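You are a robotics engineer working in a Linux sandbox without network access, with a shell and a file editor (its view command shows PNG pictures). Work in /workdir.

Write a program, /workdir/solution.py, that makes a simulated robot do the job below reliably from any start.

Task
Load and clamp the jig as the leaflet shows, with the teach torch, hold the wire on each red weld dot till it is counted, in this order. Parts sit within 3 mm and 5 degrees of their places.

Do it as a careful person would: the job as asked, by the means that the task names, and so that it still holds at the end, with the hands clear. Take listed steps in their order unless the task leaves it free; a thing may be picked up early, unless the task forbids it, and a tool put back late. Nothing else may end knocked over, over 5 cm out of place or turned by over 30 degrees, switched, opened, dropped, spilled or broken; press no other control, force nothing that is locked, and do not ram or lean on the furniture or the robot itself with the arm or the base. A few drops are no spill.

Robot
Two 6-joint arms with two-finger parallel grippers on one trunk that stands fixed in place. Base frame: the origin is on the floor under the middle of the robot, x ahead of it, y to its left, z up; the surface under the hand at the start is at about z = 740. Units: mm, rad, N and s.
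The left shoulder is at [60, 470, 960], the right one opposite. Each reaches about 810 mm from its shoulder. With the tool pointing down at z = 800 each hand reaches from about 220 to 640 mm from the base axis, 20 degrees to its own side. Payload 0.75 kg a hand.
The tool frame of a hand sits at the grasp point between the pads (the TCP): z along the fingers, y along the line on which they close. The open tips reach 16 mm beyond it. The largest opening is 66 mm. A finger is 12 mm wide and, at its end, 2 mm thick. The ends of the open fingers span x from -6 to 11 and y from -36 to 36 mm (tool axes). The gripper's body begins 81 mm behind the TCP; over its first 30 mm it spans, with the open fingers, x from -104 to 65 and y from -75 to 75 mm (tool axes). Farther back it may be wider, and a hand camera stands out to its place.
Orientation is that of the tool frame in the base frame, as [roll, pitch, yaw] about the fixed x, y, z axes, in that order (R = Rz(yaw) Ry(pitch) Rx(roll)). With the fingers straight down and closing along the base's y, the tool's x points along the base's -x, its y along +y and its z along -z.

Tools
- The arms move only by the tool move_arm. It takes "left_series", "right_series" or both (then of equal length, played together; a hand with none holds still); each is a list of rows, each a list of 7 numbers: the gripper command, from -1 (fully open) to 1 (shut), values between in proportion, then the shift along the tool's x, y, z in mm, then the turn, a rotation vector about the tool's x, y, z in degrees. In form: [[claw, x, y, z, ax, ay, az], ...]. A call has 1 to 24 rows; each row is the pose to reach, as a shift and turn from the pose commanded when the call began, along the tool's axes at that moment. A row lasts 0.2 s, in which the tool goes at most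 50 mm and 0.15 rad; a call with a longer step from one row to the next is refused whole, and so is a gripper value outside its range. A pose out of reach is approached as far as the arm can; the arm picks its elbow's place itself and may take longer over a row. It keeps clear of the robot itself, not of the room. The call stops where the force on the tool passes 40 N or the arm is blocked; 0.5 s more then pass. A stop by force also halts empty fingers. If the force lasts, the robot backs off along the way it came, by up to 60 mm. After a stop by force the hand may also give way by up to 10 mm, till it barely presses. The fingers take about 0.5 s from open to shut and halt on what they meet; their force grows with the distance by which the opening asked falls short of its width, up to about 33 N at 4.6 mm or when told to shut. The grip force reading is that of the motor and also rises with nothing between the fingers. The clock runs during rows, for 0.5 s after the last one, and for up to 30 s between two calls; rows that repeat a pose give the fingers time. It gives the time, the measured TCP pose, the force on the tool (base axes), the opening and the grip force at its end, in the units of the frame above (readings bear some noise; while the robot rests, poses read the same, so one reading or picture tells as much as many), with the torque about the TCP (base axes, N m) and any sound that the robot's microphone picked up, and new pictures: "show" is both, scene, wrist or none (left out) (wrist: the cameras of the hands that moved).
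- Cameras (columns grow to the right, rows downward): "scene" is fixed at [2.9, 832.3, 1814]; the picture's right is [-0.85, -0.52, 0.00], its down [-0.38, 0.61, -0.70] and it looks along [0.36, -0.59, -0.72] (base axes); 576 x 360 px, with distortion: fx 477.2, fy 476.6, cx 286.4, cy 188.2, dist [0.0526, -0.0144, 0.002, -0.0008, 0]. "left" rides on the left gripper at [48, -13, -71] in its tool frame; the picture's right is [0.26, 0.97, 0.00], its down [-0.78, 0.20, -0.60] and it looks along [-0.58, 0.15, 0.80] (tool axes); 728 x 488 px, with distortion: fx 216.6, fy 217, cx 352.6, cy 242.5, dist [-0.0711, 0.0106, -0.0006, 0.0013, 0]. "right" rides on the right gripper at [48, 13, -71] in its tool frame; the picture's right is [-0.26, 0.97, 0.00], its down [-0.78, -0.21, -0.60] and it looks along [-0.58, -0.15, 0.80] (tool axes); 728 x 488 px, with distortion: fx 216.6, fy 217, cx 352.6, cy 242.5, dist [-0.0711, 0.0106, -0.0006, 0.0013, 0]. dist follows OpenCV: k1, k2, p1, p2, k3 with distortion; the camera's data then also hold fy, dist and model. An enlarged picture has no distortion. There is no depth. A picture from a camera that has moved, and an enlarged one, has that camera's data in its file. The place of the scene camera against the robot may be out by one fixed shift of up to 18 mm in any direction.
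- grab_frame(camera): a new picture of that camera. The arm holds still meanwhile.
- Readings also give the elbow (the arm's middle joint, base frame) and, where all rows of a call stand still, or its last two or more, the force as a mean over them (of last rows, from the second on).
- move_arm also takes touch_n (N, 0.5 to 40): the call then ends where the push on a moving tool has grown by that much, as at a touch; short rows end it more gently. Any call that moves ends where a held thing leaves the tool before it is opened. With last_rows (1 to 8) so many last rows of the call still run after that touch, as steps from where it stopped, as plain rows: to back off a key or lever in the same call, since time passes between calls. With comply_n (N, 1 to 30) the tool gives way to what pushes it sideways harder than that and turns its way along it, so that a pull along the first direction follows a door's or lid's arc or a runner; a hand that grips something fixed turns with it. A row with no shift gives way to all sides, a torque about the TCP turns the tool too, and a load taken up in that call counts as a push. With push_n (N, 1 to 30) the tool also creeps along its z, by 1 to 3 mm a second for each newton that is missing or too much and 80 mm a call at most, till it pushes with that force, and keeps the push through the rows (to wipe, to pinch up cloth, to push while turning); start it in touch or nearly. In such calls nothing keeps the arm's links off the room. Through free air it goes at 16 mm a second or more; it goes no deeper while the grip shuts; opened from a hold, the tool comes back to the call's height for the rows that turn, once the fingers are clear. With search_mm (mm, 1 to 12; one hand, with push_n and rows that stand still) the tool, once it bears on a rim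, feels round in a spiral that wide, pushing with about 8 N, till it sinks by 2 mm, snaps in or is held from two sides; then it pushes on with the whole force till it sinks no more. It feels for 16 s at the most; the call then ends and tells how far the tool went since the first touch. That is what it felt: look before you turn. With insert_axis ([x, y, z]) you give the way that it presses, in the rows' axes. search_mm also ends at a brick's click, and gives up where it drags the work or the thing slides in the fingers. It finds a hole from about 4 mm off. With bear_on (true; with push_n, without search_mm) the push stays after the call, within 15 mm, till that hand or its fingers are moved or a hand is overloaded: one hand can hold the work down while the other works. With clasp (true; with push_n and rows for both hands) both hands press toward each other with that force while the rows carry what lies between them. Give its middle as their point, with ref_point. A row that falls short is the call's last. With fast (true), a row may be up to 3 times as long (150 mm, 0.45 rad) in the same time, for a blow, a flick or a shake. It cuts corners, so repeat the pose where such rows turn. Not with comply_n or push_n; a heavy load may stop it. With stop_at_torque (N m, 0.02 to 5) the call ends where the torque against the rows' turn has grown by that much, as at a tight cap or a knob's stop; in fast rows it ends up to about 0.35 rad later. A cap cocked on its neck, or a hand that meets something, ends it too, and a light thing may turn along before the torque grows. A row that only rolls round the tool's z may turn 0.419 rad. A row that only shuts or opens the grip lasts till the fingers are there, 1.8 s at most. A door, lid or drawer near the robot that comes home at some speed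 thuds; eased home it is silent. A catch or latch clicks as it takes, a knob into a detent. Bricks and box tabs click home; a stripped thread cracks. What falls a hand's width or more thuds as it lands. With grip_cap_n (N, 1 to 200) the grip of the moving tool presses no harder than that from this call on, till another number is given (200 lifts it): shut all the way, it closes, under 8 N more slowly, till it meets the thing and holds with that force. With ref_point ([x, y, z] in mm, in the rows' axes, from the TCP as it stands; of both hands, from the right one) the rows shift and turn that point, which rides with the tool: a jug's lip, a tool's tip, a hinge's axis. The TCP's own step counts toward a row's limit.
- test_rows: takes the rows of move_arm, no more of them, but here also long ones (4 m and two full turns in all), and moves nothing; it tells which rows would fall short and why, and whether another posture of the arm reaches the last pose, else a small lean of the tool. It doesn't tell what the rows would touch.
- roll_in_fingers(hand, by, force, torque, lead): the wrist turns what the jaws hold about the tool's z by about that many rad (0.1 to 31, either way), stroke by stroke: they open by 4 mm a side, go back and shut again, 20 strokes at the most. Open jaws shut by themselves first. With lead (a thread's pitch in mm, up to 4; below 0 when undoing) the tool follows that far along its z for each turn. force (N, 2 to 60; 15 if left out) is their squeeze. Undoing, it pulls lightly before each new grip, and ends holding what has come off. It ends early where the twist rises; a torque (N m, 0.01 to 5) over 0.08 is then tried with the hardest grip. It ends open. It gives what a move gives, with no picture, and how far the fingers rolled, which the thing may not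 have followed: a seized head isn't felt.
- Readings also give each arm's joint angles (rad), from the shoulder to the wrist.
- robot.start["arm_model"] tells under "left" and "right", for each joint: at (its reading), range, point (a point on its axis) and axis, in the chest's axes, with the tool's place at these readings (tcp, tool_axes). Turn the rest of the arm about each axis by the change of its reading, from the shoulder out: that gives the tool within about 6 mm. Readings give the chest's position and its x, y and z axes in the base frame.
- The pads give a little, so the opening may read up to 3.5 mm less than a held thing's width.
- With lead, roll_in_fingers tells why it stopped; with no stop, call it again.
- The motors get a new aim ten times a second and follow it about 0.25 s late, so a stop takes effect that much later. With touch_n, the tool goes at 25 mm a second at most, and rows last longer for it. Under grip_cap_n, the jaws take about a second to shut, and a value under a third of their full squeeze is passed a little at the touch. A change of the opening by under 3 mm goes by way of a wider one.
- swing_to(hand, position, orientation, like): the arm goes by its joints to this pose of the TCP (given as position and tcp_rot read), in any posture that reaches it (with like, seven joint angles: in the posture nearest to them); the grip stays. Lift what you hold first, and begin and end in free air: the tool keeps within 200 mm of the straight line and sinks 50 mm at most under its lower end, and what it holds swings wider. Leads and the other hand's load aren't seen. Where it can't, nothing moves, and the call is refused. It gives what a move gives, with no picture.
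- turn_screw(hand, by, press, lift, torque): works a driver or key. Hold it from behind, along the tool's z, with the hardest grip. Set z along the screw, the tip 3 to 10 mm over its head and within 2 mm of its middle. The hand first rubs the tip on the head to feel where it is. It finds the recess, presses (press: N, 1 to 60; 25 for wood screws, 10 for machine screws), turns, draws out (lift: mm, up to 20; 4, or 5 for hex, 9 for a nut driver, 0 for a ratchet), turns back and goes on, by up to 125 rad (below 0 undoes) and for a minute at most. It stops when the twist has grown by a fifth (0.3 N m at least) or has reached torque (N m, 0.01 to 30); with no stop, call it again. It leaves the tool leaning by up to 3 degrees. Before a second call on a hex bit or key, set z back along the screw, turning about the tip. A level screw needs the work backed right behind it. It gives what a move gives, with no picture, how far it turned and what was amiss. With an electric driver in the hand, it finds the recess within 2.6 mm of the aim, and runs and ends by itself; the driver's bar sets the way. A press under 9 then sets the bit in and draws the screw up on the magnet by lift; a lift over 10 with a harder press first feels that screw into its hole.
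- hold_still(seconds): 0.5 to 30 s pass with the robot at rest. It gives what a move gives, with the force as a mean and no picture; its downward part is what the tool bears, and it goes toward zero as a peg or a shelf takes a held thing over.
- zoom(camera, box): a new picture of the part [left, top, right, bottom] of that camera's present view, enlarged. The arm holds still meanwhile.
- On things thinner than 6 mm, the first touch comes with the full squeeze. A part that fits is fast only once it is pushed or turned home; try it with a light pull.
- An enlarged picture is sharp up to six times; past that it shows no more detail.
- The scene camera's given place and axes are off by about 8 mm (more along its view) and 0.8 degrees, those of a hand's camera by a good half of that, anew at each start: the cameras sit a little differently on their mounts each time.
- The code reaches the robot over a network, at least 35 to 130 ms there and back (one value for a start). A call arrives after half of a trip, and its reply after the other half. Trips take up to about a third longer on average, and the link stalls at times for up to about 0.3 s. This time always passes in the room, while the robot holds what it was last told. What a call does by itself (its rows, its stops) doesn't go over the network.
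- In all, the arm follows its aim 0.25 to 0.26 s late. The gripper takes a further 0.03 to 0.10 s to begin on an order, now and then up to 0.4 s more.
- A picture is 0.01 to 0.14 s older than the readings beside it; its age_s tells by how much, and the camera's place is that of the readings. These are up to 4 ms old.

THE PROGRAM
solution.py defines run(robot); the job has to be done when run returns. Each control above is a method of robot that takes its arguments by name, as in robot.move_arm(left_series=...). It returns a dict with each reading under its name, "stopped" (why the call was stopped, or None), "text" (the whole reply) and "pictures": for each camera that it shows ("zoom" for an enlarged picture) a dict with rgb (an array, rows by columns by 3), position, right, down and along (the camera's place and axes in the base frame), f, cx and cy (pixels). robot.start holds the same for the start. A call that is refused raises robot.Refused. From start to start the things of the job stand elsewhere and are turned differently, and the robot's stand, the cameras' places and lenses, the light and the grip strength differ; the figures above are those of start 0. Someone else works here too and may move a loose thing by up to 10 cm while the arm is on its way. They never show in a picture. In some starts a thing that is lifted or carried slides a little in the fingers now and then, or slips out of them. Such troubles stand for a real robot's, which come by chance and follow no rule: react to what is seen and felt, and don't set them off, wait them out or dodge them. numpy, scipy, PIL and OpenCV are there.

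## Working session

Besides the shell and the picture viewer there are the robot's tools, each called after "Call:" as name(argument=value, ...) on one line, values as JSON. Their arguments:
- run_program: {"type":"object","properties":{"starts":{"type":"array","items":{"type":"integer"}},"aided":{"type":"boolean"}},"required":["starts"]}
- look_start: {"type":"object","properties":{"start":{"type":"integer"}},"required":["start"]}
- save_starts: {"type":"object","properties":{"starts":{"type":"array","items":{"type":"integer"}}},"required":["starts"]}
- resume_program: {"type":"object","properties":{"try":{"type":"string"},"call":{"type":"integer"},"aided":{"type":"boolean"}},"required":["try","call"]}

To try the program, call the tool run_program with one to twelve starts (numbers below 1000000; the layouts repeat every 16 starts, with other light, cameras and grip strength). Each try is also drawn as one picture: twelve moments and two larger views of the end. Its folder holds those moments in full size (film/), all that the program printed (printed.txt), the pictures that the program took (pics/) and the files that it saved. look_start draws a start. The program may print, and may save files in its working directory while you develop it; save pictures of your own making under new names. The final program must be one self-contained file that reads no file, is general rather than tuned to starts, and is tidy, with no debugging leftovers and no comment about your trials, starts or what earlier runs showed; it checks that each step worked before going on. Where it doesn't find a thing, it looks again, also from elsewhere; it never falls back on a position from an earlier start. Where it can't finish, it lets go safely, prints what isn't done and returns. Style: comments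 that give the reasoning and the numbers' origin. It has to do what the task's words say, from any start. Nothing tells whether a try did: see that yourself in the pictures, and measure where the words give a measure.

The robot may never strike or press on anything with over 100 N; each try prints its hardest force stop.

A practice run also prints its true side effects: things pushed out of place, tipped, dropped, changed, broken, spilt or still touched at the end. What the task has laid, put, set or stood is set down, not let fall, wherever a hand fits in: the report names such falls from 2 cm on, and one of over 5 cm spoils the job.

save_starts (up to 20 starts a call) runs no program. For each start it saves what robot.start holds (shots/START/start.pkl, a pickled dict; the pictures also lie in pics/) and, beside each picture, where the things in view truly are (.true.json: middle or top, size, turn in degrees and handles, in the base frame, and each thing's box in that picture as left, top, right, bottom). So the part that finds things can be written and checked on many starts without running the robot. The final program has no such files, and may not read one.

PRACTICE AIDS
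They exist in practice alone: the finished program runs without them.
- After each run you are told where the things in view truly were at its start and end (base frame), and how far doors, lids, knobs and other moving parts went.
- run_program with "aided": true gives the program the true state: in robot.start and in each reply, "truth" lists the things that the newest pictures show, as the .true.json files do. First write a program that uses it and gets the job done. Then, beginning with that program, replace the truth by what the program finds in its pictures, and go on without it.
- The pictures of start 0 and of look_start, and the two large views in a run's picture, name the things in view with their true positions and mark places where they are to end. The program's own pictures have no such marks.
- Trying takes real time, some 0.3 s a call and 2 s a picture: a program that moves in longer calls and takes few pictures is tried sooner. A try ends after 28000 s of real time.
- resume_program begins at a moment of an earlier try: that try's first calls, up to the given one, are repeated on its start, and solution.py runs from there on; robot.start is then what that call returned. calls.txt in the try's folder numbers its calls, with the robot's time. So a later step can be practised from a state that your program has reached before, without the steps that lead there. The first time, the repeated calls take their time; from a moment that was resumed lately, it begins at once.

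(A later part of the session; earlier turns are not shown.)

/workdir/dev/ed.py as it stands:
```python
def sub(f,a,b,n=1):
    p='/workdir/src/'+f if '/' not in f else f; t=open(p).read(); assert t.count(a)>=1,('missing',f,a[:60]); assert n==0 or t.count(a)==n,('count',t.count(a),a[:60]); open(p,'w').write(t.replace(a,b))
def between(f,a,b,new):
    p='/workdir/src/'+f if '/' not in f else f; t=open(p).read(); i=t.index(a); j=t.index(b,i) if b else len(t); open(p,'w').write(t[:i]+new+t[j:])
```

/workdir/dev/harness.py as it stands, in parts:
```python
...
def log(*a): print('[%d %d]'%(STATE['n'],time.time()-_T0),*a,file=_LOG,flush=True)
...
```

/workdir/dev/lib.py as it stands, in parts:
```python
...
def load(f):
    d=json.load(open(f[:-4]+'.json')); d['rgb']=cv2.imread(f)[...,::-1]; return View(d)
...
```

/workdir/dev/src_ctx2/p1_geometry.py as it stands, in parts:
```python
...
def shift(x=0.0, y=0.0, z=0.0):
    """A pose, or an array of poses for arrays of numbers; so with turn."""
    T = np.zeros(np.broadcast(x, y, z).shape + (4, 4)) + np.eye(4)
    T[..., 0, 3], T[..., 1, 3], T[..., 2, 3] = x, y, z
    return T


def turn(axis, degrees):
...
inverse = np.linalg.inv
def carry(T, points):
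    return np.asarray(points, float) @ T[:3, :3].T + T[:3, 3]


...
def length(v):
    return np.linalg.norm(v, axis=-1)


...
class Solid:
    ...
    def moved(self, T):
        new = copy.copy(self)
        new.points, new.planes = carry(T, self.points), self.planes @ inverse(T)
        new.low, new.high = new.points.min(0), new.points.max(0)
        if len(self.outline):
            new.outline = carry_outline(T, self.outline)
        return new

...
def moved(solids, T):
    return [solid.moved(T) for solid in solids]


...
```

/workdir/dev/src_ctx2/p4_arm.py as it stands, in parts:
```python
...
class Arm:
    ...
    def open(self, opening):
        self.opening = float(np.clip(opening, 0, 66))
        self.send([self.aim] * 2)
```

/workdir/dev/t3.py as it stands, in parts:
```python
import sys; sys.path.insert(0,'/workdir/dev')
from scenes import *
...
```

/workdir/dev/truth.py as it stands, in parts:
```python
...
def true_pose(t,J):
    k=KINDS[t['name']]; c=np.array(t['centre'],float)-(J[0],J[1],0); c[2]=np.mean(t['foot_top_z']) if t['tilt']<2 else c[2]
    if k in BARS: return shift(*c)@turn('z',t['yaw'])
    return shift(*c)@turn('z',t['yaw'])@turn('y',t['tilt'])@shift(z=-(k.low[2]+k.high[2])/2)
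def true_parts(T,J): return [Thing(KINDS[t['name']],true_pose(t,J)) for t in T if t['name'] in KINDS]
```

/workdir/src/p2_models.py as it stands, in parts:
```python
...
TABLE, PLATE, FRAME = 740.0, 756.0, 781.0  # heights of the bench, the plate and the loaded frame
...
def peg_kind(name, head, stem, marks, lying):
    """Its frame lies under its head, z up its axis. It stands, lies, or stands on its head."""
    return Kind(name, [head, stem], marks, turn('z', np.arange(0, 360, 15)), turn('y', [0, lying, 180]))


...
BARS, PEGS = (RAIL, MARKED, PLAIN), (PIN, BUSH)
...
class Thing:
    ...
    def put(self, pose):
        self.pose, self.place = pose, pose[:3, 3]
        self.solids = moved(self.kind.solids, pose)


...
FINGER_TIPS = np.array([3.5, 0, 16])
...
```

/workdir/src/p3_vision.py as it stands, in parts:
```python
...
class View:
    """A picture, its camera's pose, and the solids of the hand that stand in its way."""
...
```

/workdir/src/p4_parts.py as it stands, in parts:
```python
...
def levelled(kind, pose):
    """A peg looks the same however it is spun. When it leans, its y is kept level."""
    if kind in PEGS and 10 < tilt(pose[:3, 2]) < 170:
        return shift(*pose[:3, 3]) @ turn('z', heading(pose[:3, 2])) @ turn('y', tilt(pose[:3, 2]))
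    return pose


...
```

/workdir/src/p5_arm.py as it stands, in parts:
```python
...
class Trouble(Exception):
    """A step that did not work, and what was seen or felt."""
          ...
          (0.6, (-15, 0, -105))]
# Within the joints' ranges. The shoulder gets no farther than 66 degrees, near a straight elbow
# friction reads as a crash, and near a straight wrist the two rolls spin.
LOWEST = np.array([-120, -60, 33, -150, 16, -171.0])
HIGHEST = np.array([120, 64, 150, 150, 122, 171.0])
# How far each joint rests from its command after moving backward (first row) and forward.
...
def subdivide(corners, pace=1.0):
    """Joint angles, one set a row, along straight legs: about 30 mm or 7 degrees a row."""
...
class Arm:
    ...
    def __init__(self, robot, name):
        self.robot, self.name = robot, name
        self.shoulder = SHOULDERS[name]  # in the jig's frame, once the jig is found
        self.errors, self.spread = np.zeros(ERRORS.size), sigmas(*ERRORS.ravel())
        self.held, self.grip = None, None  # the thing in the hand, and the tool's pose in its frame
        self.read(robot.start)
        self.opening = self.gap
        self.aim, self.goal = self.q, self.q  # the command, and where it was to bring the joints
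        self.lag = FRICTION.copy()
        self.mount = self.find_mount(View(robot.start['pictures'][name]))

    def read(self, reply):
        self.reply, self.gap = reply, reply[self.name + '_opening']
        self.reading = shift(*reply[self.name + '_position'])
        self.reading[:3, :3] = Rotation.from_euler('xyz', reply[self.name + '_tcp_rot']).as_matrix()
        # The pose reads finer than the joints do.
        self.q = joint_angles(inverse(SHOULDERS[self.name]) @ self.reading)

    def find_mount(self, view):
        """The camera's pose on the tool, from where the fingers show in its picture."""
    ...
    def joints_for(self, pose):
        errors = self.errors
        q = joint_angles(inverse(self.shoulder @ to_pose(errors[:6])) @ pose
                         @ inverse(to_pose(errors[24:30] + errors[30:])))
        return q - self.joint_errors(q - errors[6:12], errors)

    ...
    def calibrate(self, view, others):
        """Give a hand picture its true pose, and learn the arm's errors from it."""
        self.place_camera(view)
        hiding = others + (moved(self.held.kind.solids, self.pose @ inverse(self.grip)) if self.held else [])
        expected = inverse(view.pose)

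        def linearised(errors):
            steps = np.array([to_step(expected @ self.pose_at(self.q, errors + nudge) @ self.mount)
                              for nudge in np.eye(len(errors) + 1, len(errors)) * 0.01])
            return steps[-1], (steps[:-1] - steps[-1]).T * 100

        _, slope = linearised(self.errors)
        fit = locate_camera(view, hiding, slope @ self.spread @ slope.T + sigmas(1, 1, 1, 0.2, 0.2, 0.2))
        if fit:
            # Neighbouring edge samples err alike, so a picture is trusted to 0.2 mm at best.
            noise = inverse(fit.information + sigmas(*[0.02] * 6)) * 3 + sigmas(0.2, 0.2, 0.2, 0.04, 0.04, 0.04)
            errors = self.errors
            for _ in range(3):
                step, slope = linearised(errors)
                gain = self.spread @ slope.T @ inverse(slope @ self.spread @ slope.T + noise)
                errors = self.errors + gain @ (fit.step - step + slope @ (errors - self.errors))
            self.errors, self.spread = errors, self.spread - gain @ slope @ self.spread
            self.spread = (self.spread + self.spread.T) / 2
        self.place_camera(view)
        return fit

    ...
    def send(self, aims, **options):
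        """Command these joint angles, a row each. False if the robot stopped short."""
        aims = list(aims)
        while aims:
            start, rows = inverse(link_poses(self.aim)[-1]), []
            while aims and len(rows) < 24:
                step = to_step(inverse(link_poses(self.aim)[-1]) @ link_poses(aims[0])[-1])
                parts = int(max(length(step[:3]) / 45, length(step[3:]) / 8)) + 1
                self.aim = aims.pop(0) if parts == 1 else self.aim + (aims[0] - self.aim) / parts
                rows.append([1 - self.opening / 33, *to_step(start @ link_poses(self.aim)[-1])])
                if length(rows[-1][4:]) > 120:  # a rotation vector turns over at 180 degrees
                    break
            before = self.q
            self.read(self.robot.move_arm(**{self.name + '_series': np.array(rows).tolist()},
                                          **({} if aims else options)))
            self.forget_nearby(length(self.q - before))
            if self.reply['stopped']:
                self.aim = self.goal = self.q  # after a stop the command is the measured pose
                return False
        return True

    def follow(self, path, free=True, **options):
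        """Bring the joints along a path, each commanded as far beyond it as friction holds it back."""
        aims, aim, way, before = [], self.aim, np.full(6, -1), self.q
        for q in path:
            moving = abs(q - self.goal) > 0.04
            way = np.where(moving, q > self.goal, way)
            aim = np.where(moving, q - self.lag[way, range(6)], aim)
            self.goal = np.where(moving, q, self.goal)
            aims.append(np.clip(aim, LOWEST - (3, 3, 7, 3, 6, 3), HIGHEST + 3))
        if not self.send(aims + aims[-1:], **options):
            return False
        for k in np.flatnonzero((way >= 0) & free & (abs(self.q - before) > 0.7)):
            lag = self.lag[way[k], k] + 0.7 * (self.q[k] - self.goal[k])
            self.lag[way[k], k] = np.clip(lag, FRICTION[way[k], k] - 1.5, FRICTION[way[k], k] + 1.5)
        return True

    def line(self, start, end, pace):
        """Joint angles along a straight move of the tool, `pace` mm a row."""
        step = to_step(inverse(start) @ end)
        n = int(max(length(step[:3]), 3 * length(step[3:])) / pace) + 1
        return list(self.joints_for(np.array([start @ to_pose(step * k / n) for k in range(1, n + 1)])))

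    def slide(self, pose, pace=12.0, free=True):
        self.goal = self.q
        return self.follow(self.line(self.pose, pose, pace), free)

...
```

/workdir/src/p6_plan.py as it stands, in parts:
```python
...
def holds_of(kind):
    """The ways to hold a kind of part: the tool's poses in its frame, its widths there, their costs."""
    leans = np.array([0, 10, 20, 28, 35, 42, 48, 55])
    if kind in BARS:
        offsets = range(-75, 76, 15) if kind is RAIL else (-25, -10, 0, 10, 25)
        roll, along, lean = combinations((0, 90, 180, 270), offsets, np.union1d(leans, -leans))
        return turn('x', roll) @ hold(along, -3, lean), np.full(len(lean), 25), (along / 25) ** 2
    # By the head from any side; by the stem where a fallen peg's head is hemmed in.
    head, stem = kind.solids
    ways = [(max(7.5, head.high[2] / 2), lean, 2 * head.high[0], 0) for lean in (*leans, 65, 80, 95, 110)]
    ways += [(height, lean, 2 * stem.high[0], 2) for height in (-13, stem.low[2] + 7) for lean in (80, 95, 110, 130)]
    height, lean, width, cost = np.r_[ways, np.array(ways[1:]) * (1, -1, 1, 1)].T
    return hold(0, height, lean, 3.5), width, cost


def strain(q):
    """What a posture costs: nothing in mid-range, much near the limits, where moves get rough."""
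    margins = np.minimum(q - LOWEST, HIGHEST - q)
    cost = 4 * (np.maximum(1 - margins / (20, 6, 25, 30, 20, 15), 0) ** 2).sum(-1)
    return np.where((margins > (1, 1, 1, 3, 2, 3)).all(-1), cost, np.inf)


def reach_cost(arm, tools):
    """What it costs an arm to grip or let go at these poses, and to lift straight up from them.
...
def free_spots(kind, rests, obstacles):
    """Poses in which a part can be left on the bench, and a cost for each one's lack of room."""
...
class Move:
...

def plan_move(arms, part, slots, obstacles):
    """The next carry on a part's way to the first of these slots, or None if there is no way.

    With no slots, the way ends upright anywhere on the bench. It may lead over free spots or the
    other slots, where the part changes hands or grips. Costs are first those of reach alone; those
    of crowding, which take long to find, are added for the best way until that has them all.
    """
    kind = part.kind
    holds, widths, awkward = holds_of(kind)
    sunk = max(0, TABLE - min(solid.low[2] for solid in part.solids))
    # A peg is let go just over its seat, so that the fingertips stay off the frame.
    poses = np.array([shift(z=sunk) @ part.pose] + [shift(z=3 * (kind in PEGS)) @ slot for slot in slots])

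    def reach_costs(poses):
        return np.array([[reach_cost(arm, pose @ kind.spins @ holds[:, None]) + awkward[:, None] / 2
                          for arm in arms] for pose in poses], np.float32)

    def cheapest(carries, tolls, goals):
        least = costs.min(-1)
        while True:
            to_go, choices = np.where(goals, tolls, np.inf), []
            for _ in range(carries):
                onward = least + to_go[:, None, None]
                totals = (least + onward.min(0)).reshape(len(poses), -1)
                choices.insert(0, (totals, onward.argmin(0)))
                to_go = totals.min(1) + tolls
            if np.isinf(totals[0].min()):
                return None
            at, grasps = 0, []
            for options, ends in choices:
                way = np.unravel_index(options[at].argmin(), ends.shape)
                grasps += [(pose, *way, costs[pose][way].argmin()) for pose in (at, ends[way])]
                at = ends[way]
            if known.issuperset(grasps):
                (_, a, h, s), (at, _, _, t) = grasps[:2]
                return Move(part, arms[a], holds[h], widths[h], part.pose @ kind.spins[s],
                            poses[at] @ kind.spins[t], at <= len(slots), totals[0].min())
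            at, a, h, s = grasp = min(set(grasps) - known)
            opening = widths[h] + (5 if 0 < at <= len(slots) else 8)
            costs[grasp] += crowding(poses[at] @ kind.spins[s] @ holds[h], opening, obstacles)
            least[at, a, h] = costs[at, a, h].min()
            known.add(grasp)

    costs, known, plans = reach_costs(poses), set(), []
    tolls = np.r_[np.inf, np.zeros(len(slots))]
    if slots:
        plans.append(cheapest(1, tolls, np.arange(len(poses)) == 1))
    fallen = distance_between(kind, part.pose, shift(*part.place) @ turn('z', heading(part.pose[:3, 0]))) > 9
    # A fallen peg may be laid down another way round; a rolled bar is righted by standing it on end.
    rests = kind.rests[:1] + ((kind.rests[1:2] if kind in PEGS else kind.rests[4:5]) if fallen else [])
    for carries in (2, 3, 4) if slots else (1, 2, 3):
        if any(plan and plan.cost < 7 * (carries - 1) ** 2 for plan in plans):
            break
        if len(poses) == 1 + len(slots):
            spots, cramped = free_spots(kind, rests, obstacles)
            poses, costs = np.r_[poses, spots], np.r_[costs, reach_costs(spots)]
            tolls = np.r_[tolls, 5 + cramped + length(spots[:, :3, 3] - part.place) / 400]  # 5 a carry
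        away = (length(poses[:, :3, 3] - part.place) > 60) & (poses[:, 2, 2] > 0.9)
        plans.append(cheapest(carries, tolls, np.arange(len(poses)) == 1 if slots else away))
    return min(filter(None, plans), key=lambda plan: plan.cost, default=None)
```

```bash
cd /workdir && python3 - <<'E'
import pickle,numpy as np,glob,re
s=pickle.load(open('shots/14/start.pkl','rb')); m=s['arm_model']['right']
print([np.degrees(j['range']).round(1).tolist() for j in m['joints']] if 'joints' in m else m)
for f in glob.glob('runs/00[2-7]*/log.pkl'):
    try: L=pickle.load(open(f,'rb'))
    except Exception as e: print(f,e); continue
    Q=[]
    def walk(x):
        if isinstance(x,dict):
            for k,v in x.items():
                if isinstance(k,str) and k.endswith('joint angles'): Q.append(np.degrees(v))
                else: walk(v)
        elif isinstance(x,(list,tuple)): [walk(y) for y in x]
    walk(L)
    if Q: Q=np.unique(np.array(Q).round(1),axis=0); print(f,Q[np.argsort(-Q[:,1])[:2]].tolist())
E
grep -h -i -E "short|reach|limit" runs/00[2-7]*/printed.txt | cut -c1-220 | sort | uniq | head -8
```

```text
{'at': [0.67719, 0.3166, 0.0, 1.42977, -0.00105, 1.40831, 0.67597], 'range': [[-3.05433, 3.05433], [-1.81514, 1.22173], [0.0, 0.0], [0.03491, 3.10669], [-3.05433, 3.05433], [-1.8326, 2.19911], [-3.05433, 3.05433]], 'point': [[60.0, -470.0, -48.1], [60.0, -470.0, 0.0], [60.0, -470.0, 0.0], [176.9, -376.0, 266.6], [330.4, -252.6, 231.6], [407.1, -190.9, 214.1], [406.1, -191.9, 109.4]], 'axis': [[0.0, 0.0, 1.0], [-0.6266, 0.7794, 0.0], [0.0, 0.0, 0.0], [-0.6266, 0.7794, 0.0], [0.7674, 0.6169, -0.1747], [-0.6267, 0.7793, -0.0009], [-0.0097, -0.009, -0.9999]], 'slides': [False, False, False, False, False, False, False], 'tcp': [405.3, -192.7, 14.4], 'tool_axes': [[-1.0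, -0.0005, 0.0089], [-0.0006, 1.0, -0.009], [-0.0089, -0.009, -0.9999]]}
runs/005_start1/log.pkl [[65.6, 46.3, 0.0, 34.5, 0.1, 100.2, 65.4], [22.0, 23.1, 0.0, 76.0, -0.1, 85.4, 22.2]]
runs/004_start11/log.pkl [[65.6, 46.8, 0.0, 33.5, -0.1, 100.6, 65.6], [31.7, 29.5, 0.0, 69.0, -0.1, 82.5, -57.8]]
runs/006_start2/log.pkl [[52.7, 53.2, 0.0, 35.0, -4.8, 85.8, 92.4], [52.7, 53.1, 0.0, 35.1, -4.8, 85.7, 92.3]]
runs/006_start5/log.pkl [[58.6, 55.8, 0.0, 24.9, 1.2, 106.1, -3.7], [58.6, 55.6, 0.0, 24.0, 1.3, 106.2, -4.0]]
runs/006_start9/log.pkl [[45.8, 59.9, 0.0, 29.7, 7.5, 64.4, -58.2], [45.9, 59.7, 0.0, 20.8, 7.1, 71.6, -57.6]]
runs/007_start10/log.pkl [[5.7, 66.8, 0.0, 32.1, 0.2, 26.8, 0.1], [5.7, 66.5, 0.0, 30.7, -0.2, 27.7, 0.2]]
runs/005_start27/log.pkl [[64.7, 40.3, 0.0, 45.3, -0.1, 95.2, 64.5], [50.2, 38.9, 0.0, 57.3, 0.0, 84.5, -39.5]]
runs/006_start7/log.pkl [[45.0, 50.6, 0.0, 32.8, 3.5, 87.1, -5.7], [45.0, 50.5, 0.0, 32.9, 3.5, 87.0, -5.5]]
runs/005_start3/log.pkl [[21.9, 23.5, 0.0, 75.9, -0.1, 85.4, 21.8], [21.9, 23.5, 0.0, 75.9, -0.1, 85.6, 21.8]]
runs/005_start2/log.pkl [[61.5, 24.0, 0.0, 58.3, 0.0, 98.5, 61.4], [21.9, 23.4, 0.0, 75.9, 0.1, 85.4, 21.9]]
```

```bash
cd /workdir; cut -c1-200 runs/007_start10/printed.txt | head -24; grep -n "def run" -A22 runs/007_start10/solution.py | cut -c1-220
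```

```text
63:def run(robot):
64-    LOG.append(dict(side=None,rep=robot.start,wall=time.time()))
65-    R=Arm(robot,'right')
66-    R.swing([560,-300,950],Rz(.3)@Ry(-.3)@DOWN)
67-    q=ik('right',R.cp,R.cR)
68-    q=q+rad([1,2,2,1,1,1]); R.rows([fk('right',q)]*2)
69-    for d in [.04]*12+[.1]*8:
70-        q=q+rad(d); R.rows([fk('right',q)])
71-    q=q-rad([.15,2,.6,.2,.3,.3]); R.rows([fk('right',q)])
72-    for d in [-.1]*12:
73-        q=q+rad(d); R.rows([fk('right',q)])
74-    # dither
75-    for k in range(6):
76-        q=q+rad(np.random.default_rng(k).normal(0,.15,6))
77-        R.rows([fk('right',q+rad([.16,1.2,.5,.2,.3,.25])*a) for a in (1.5,-1.4,1.3,-1.2,1.1,-1,.9,-.8,.7,-.6,.4,0)])
78-    LOG.append(None)
79-    for q3 in (.9,.75,.6,.5,.4,.33):
80-        q=np.array([.1,1.1-.3*q3,q3,0,1.1,0])
81-        R.swing(*fk('right',q))
82-        for n in (3,12):
83-          for a,b in ((1,1),(-1,-1),(-1,1),(1,-1)):
84-            q0=ik('right',R.cp,R.cR); q0=q if q0 is None else q0
85-            q=q+np.array([0,a*.04,b*.08,0,-.04*b,0])
```

```bash
cd /workdir && sed -n 86,110p runs/007_start10/solution.py | cut -c1-220; python3 - <<'E'
import pickle,numpy as np
L=pickle.load(open('runs/007_start10/log.pkl','rb'))
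for e in L[-7:]:
    if e: print({k:(np.round(v,1).tolist() if k=='cp' else '') for k,v in e.items() if k!='rep'},np.degrees(e['rep']['right_joint angles']).round(1),e['rep']['right_position'],e['rep']['stopped'],[l[:100] for l in e['rep']['text'].split('\n') if 'short' in l or 'reach' in l])
E
```

```text
            r=R.rows([fk('right',q0+(q-q0)*(k+1)/n) for k in range(n)]); LOG[-1]['tag']=(q3,n,a,b)
            if r['stopped']: R.swing(*fk('right',q))
    R.swing(*fk('right',[.1,1.1,.6,0,.5,0]))
    for q2 in (1.14,1.16,1.18,1.2,1.22): R.rows([fk('right',[.1,q2,.5,0,.5,0])]*2); LOG[-1]['tag']=q2
    save()
{'side': '', 'cp': [762.9, -399.5, 991.6], 'cR': '', 'wall': '', 'tag': ''} [ 5.7 57.7  0.  20.1  0.  62.7 -0.1] [762.3, -399.9, 979.8] None []
{'side': '', 'cp': [809.6, -394.8, 886.8], 'cR': '', 'wall': ''} [ 5.7 63.9  0.  33.3 -0.1 29.7  0. ] [809.3, -395.5, 881.0] None []
{'side': '', 'cp': [821.1, -393.6, 902.8], 'cR': '', 'wall': '', 'tag': ''} [ 5.7 65.   0.  30.9 -0.2 28.2  0.1] [817.1, -394.7, 889.4] None []
{'side': '', 'cp': [819.8, -393.8, 887.5], 'cR': '', 'wall': '', 'tag': ''} [ 5.7 66.3  0.  30.3 -0.3 28.2  0.2] [817.0, -394.7, 877.9] None []
{'side': '', 'cp': [818.2, -393.9, 872.2], 'cR': '', 'wall': '', 'tag': ''} [ 5.7 66.5  0.  30.7 -0.2 27.7  0.2] [817.0, -394.7, 873.9] stopped in row 2 (right hand): the force on the tool passed its limit at 40 N (the readings are from after the stop); the commanded pose is now the measured one []
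{'side': '', 'cp': [816.3, -394.1, 857.0], 'cR': '', 'wall': '', 'tag': ''} [ 5.7 66.5  0.  31.6 -0.1 27.2  0.1] [815.1, -394.8, 866.9] None []
{'side': '', 'cp': [814.1, -394.3, 841.8], 'cR': '', 'wall': '', 'tag': ''} [ 5.7 66.8  0.  32.1  0.2 26.8  0.1] [814.2, -394.3, 860.6] stopped in row 2 (right hand): the force on the tool passed its limit at 40 N (the readings are from after the stop); the commanded pose is now the measured one []
```

```bash
cd /workdir && python3 - <<'E'
import sys; sys.path.insert(0,'/workdir/dev')
from ed import *
f='p5_arm.py'
sub(f,"The shoulder gets no farther than 66 degrees","The shoulder gets no farther than 66.5 degrees")
sub(f,"[-120, -60, 33, -150, 16, -171.0]","[-120, -60, 33, -150, 8, -171.0]")
sub(f,"[120, 64, 150,","[120, 66.5, 150,")
sub(f,"""        self.mount = self.find_mount(View(robot.start['pictures'][name]))
""","""        self.mount = self.find_mount(View(robot.start['pictures'][name]))

    def take_command(self):
        \"\"\"Rows count from the commanded pose, which no reading gives: so command a known one.\"\"\"
        self.read(self.robot.swing_to(hand=self.name, position=self.reply[self.name + '_position'],
                                      orientation=self.reply[self.name + '_tcp_rot'],
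                                      like=self.reply[self.name + '_joint angles']))
""")
sub(f,"""            if self.reply['stopped']:
                self.aim = self.goal = self.q  # after a stop the command is the measured pose
                return False
""","""            stopped = self.reply['stopped'] or ''
            if stopped:
                self.aim = self.goal = self.q  # after a stop the command is the measured pose
            if self.held and ('left the tool' in stopped or self.gap < 4):
                thing = self.let_go()
                raise Trouble('the %s slipped out of the fingers' % thing.kind.name)
            if stopped:
                return False
""")
sub(f,"np.clip(aim, LOWEST - (3, 3, 7, 3, 6, 3), HIGHEST + 3)","np.clip(aim, LOWEST - (3, 3, 7, 3, 4, 3), HIGHEST + (3, 0, 3, 3, 3, 3))")
between(f,"    def slide(self",None,'''    def slide(self, pose, pace=8.0, free=True):
        """Move straight. `free` says that nothing is in touch, so that any lag is the joints' own."""
        self.goal = self.q
        return self.follow(self.line(self.pose, pose, pace), free)

    def miss(self, pose, points=(FINGER_TIPS,)):
        """How far these points of the tool are from where a pose has them, in plan and upward."""
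        misses = carry(self.pose, points) - carry(pose, points)
        return length(misses[:, :2]).max(), max(misses[:, 2], key=abs)

    def reach(self, pose, tolerance, points=(FINGER_TIPS,)):
        """Move straight to a pose, and nudge the joints till these points of the tool lie right.

        The joints stick and slip by a millimetre or two, so it is a matter of trying again.
        """
        self.slide(pose)
        for tries in range(9):
            aside, above = self.miss(pose, points)
            if max(aside, abs(above) / 2) < tolerance * (1 + tries / 8):
                return
            target, self.goal = self.joints_for(pose), self.q
            off = abs(target - self.q) > np.array([0.05, 0.15, 0.15, 0.2, 0.15, 0.25]) * tolerance
            self.follow(subdivide([self.q, np.where(off, target, self.q)], 0.3))
        if max(self.miss(pose, points)) > 3 + tolerance:
            raise Trouble('the %s hand does not get to where it is sent' % self.name)

    def open(self, opening):
        """Set the fingers and wait till they are there, or have halted on something."""
        self.opening = float(np.clip(opening, 0, 66))
        for _ in range(3):
            before = self.gap
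            self.send([self.aim] * 3)
            if abs(self.gap - self.opening) < 1.5 or abs(self.gap - before) < 0.5:
                return

    @property
    def load_pose(self):
        return self.pose @ inverse(self.grip)

    def let_go(self):
        """Take the held thing to be no longer in the hand."""
        thing, self.held = self.held, None
        thing.put(levelled(thing.kind, self.load_pose))
        return thing
''')
sub(f,"moved(self.held.kind.solids, self.pose @ inverse(self.grip))","moved(self.held.kind.solids, self.load_pose)")
sub('p2_models.py',"np.arange(0, 360, 15)","np.arange(0, 360, 12)")
f='p6_plan.py'
sub(f,"""    ways += [(height, lean, 2 * stem""","""    ways += [(head.high[2] - 3.5, lean, 2 * head.high[0], 3) for lean in leans[3:]]  # for more reach
    ways += [(height, lean, 2 * stem""")
sub(f,"(20, 6, 25, 30, 20, 15), 0) ** 2).sum(-1)","(20, 8, 25, 30, 28, 15), 0) ** 2).sum(-1)")
sub(f,"cost = 4 * (np.max","cost = 7 * (np.max")
between(f,"def plan_move","    def reach_costs",'''def plan_move(arms, part, slots, obstacles):
    """The next carry on a part's way to the first of these slots, or None if there is no way.

    With no slots, the way ends upright anywhere on the bench. A bar that no hand reaches squarely
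    is gripped as if it lay rolled a little, for so it will once the fingers have shut.
    """
    sunk, plans = max(0, TABLE - min(solid.low[2] for solid in part.solids)), []
    for roll in (0, 10, -10, 18, -18, 26, -26) if part.kind in BARS else [0]:
        pose = shift(z=sunk + abs(roll) / 8) @ part.pose @ turn('x', roll)
        plans += plans_from(pose, arms, part, slots, obstacles)
        if any(reach_cost(plan.arm, plan.source @ plan.grip[None]) < 7 or plan.arm.held for plan in plans):
            break
    return min(plans, key=lambda plan: plan.cost, default=None)


def plans_from(pose, arms, part, slots, obstacles):
    """The first carries of the best ways with one carry, two, and so on till one way is cheap.

    A way may lead over free spots or the other slots, where the part changes hands or grips. Costs
    are first those of reach alone; those of crowding, which take long to find, are added for the
    best way until that has them all.
    """
    kind = part.kind
    holds, widths, awkward = holds_of(kind)
    holder = [a for a, arm in enumerate(arms) if arm.held is part]
    for a in holder:
        holds, widths, awkward = np.r_[[arms[a].grip], holds], np.r_[arms[a].gap + 1, widths], np.r_[0, awkward]
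    # A peg is let go just over its seat, so that the fingertips stay off the frame.
    poses = np.array([pose] + [shift(z=3 * (kind in PEGS)) @ slot for slot in slots])

''')
sub(f,"part.pose @ kind.spins[s],","pose @ kind.spins[s],")
sub(f,"""[(pose, *way, costs[pose][way].argmin()) for pose in (at, ends[way])]""","""[(end, *way, costs[end][way].argmin()) for end in (at, ends[way])]""")
between(f,"    costs, known, plans =",None,'''    costs, known, plans = reach_costs(poses), set(), []
    for a in holder:
        costs[0], costs[0, a, 0, 0], known = np.inf, 0, {(0, a, 0, 0)}
    tolls = np.r_[np.inf, np.where(np.arange(len(slots)), 7, 0)]
    if slots:
        plans.append(cheapest(1, tolls, np.arange(len(poses)) == 1))
    # A fallen peg may be laid down another way round; a rolled bar is righted by standing it on end.
    fallen = (pose @ kind.spins)[:, 2, 2].max() < 0.85
    rests = kind.rests[:1] + ((kind.rests[1:2] if kind in PEGS else kind.rests[4:5]) if fallen else [])
    for carries in (2, 3, 4) if slots else (1, 2, 3):
        if np.isinf(costs[0]).all() or any(plan and plan.cost < 12 * carries - 17 for plan in plans):
            break
        if len(poses) == 1 + len(slots):
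            spots, cramped = free_spots(kind, rests, obstacles)
            poses, costs = np.r_[poses, spots], np.r_[costs, reach_costs(spots)]
            tolls = np.r_[tolls, 5 + cramped + length(spots[:, :3, 3] - part.place) / 400]  # 5 a carry
        away = (length(poses[:, :3, 3] - part.place) > 60) & (poses[:, 2, 2] > 0.9)
        plans.append(cheapest(carries, tolls, np.arange(len(poses)) == 1 if slots else away))
    return list(filter(None, plans))
''')
E
sed -i "s/return shift(\*c)@turn('z',t\['yaw'\])@turn('y',t\['tilt'\])/return shift(*c)@turn('z',t['yaw']+LY)@turn('y',t['tilt'])/; 1i LY=90" dev/truth.py
export OMP_NUM_THREADS=1 OPENBLAS_NUM_THREADS=1; (timeout 550 python3 dev/t3.py 0 1 2 3 6 > /tmp/o1 2>&1 & timeout 550 python3 dev/t3.py 9 10 11 13 14 15 > /tmp/o2 2>&1; wait); cat /tmp/o1 /tmp/o2
```

```text
0 c(8)r-10 c(7)r-0 ra(17)l+42@45 ra(9)l+42@45 ma(1)l-10 pl(10)l-0,r+20 ma(10)l-0,r+10 pi(3)r-42 pi(2)r+35 pi(1)r-10 bu(3)l-28 bu(2)r+20 bu(1)r+10 bu(2)r-10 13
1 c(7)r+10 c(7)r-0 c(18)r-80,l+42 ra(20)l+28@15,r+20@60 ra(17)l+28@15,r-10@15 ma(11)l+20@10,r+20 pl(9)l+20,r-0 ma(10)l+10@10,r-0 pi(2)r+35 pi(1)r-0 bu(2)r-28 bu(1)r-0 bu(1)r-10 bu(2)r-10 30
2 c(8)r-28 ra(13)l-48@-45 ra(9)l-48@-45 ma(6)l-10 pl(10)l-0,r+20 ma(10)l+10,r+10 pi(3)r-42 pi(1)r+20 pi(1)r-10 bu(5)r-42 bu(2)r+20 bu(2)r-28 buFAIL 19
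3 c(7)r-0 ra(29)l+20@45,r+20@60 ra(9)l-48@-45 ma(1)l+10 pl(10)l-0,r+20 ma(11)l-0,r+10 pi(5)r-42 pi(1)r+20 pi(1)r-0 bu(3)l-28 bu(2)r+20 bu(1)r+10 bu(1)r-10 12
6 c(7)r-20 c(7)r-0 c(7)r-0 c(7)r-0 ra(27)l+42@45,r-48@-45 ra(10)l+48@45 ma(5)l+28 pl(10)l-0,r+20 ma(10)l-0,r+20 pi(4)r-42 pi(1)r+20 pi(5)r-42 bu(4)r-42 bu(2)r-20 bu(2)r-20 bu(1)r-0 12
9 c(7)r-10 ra(8)r-0 ra(9)l-48@-45 ma(3)r+28 pl(12)l+20@10,r-0 ma(21)l-42@-25,r-20 pi(9)r+42 pi(1)r-20 pi(0)r-0 bu(3)r-35 bu(1)r-10 bu(1)r-0 bu(1)r-0 13
10 c(8)l+20 c(7)l-20 c(7)l+10 ra(2)l-0 ra(2)l-0 ma(5)l+28 pl(1)l-0 ma(2)l+20 pi(13)r-48,l-0 pi(4)r-42 pi(2)r+20 bu(1)l+10 bu(1)l-0 buFAIL bu(1)l-10 13
11 c(8)r-10 ra(11)r-42@-45 ra(9)r-48@-45 ma(1)r-0 pl(9)l-0,r-0 ma(9)l-0,r-0 pi(2)r-28 pi(0)r-0 pi(0)r-0 bu(1)r-10 bu(2)r-10 bu(16)r+95,r+35 bu(2)r+10 32
13 c(8)r+20 ra(10)l+20@60 ra(2)l-0 ma(1)l-0 pl(1)l+10 ma(12)l+10,r+10 pi(10)r-42,l-0 pi(2)r+35 pi(2)r+28 buFAIL bu(2)l+20 bu(3)r+28 bu(1)r-10 15
14 c(7)l-20 ra(12)l+20@60 ra(2)l-0 ma(1)l-0 pl(3)l-10 ma(12)l+20,r+10 pi(22)r-55,l-0 pi(2)r+35 pi(1)r+10 bu(10)l+35 bu(1)l+10 bu(2)r+28 bu(1)r-10 8
15 c(7)r-10 c(7)r-0 ra(10)l-0,r-0 ra(10)l-48@-45 ma(19)l-48@-25,r-0 pl(9)l-0,r-0 ma(8)l-0,r-0 pi(1)r+10 pi(1)r-20 pi(1)r+20 bu(1)r-10 bu(1)r-0 bu(1)r+10 bu(2)r-20 18
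```

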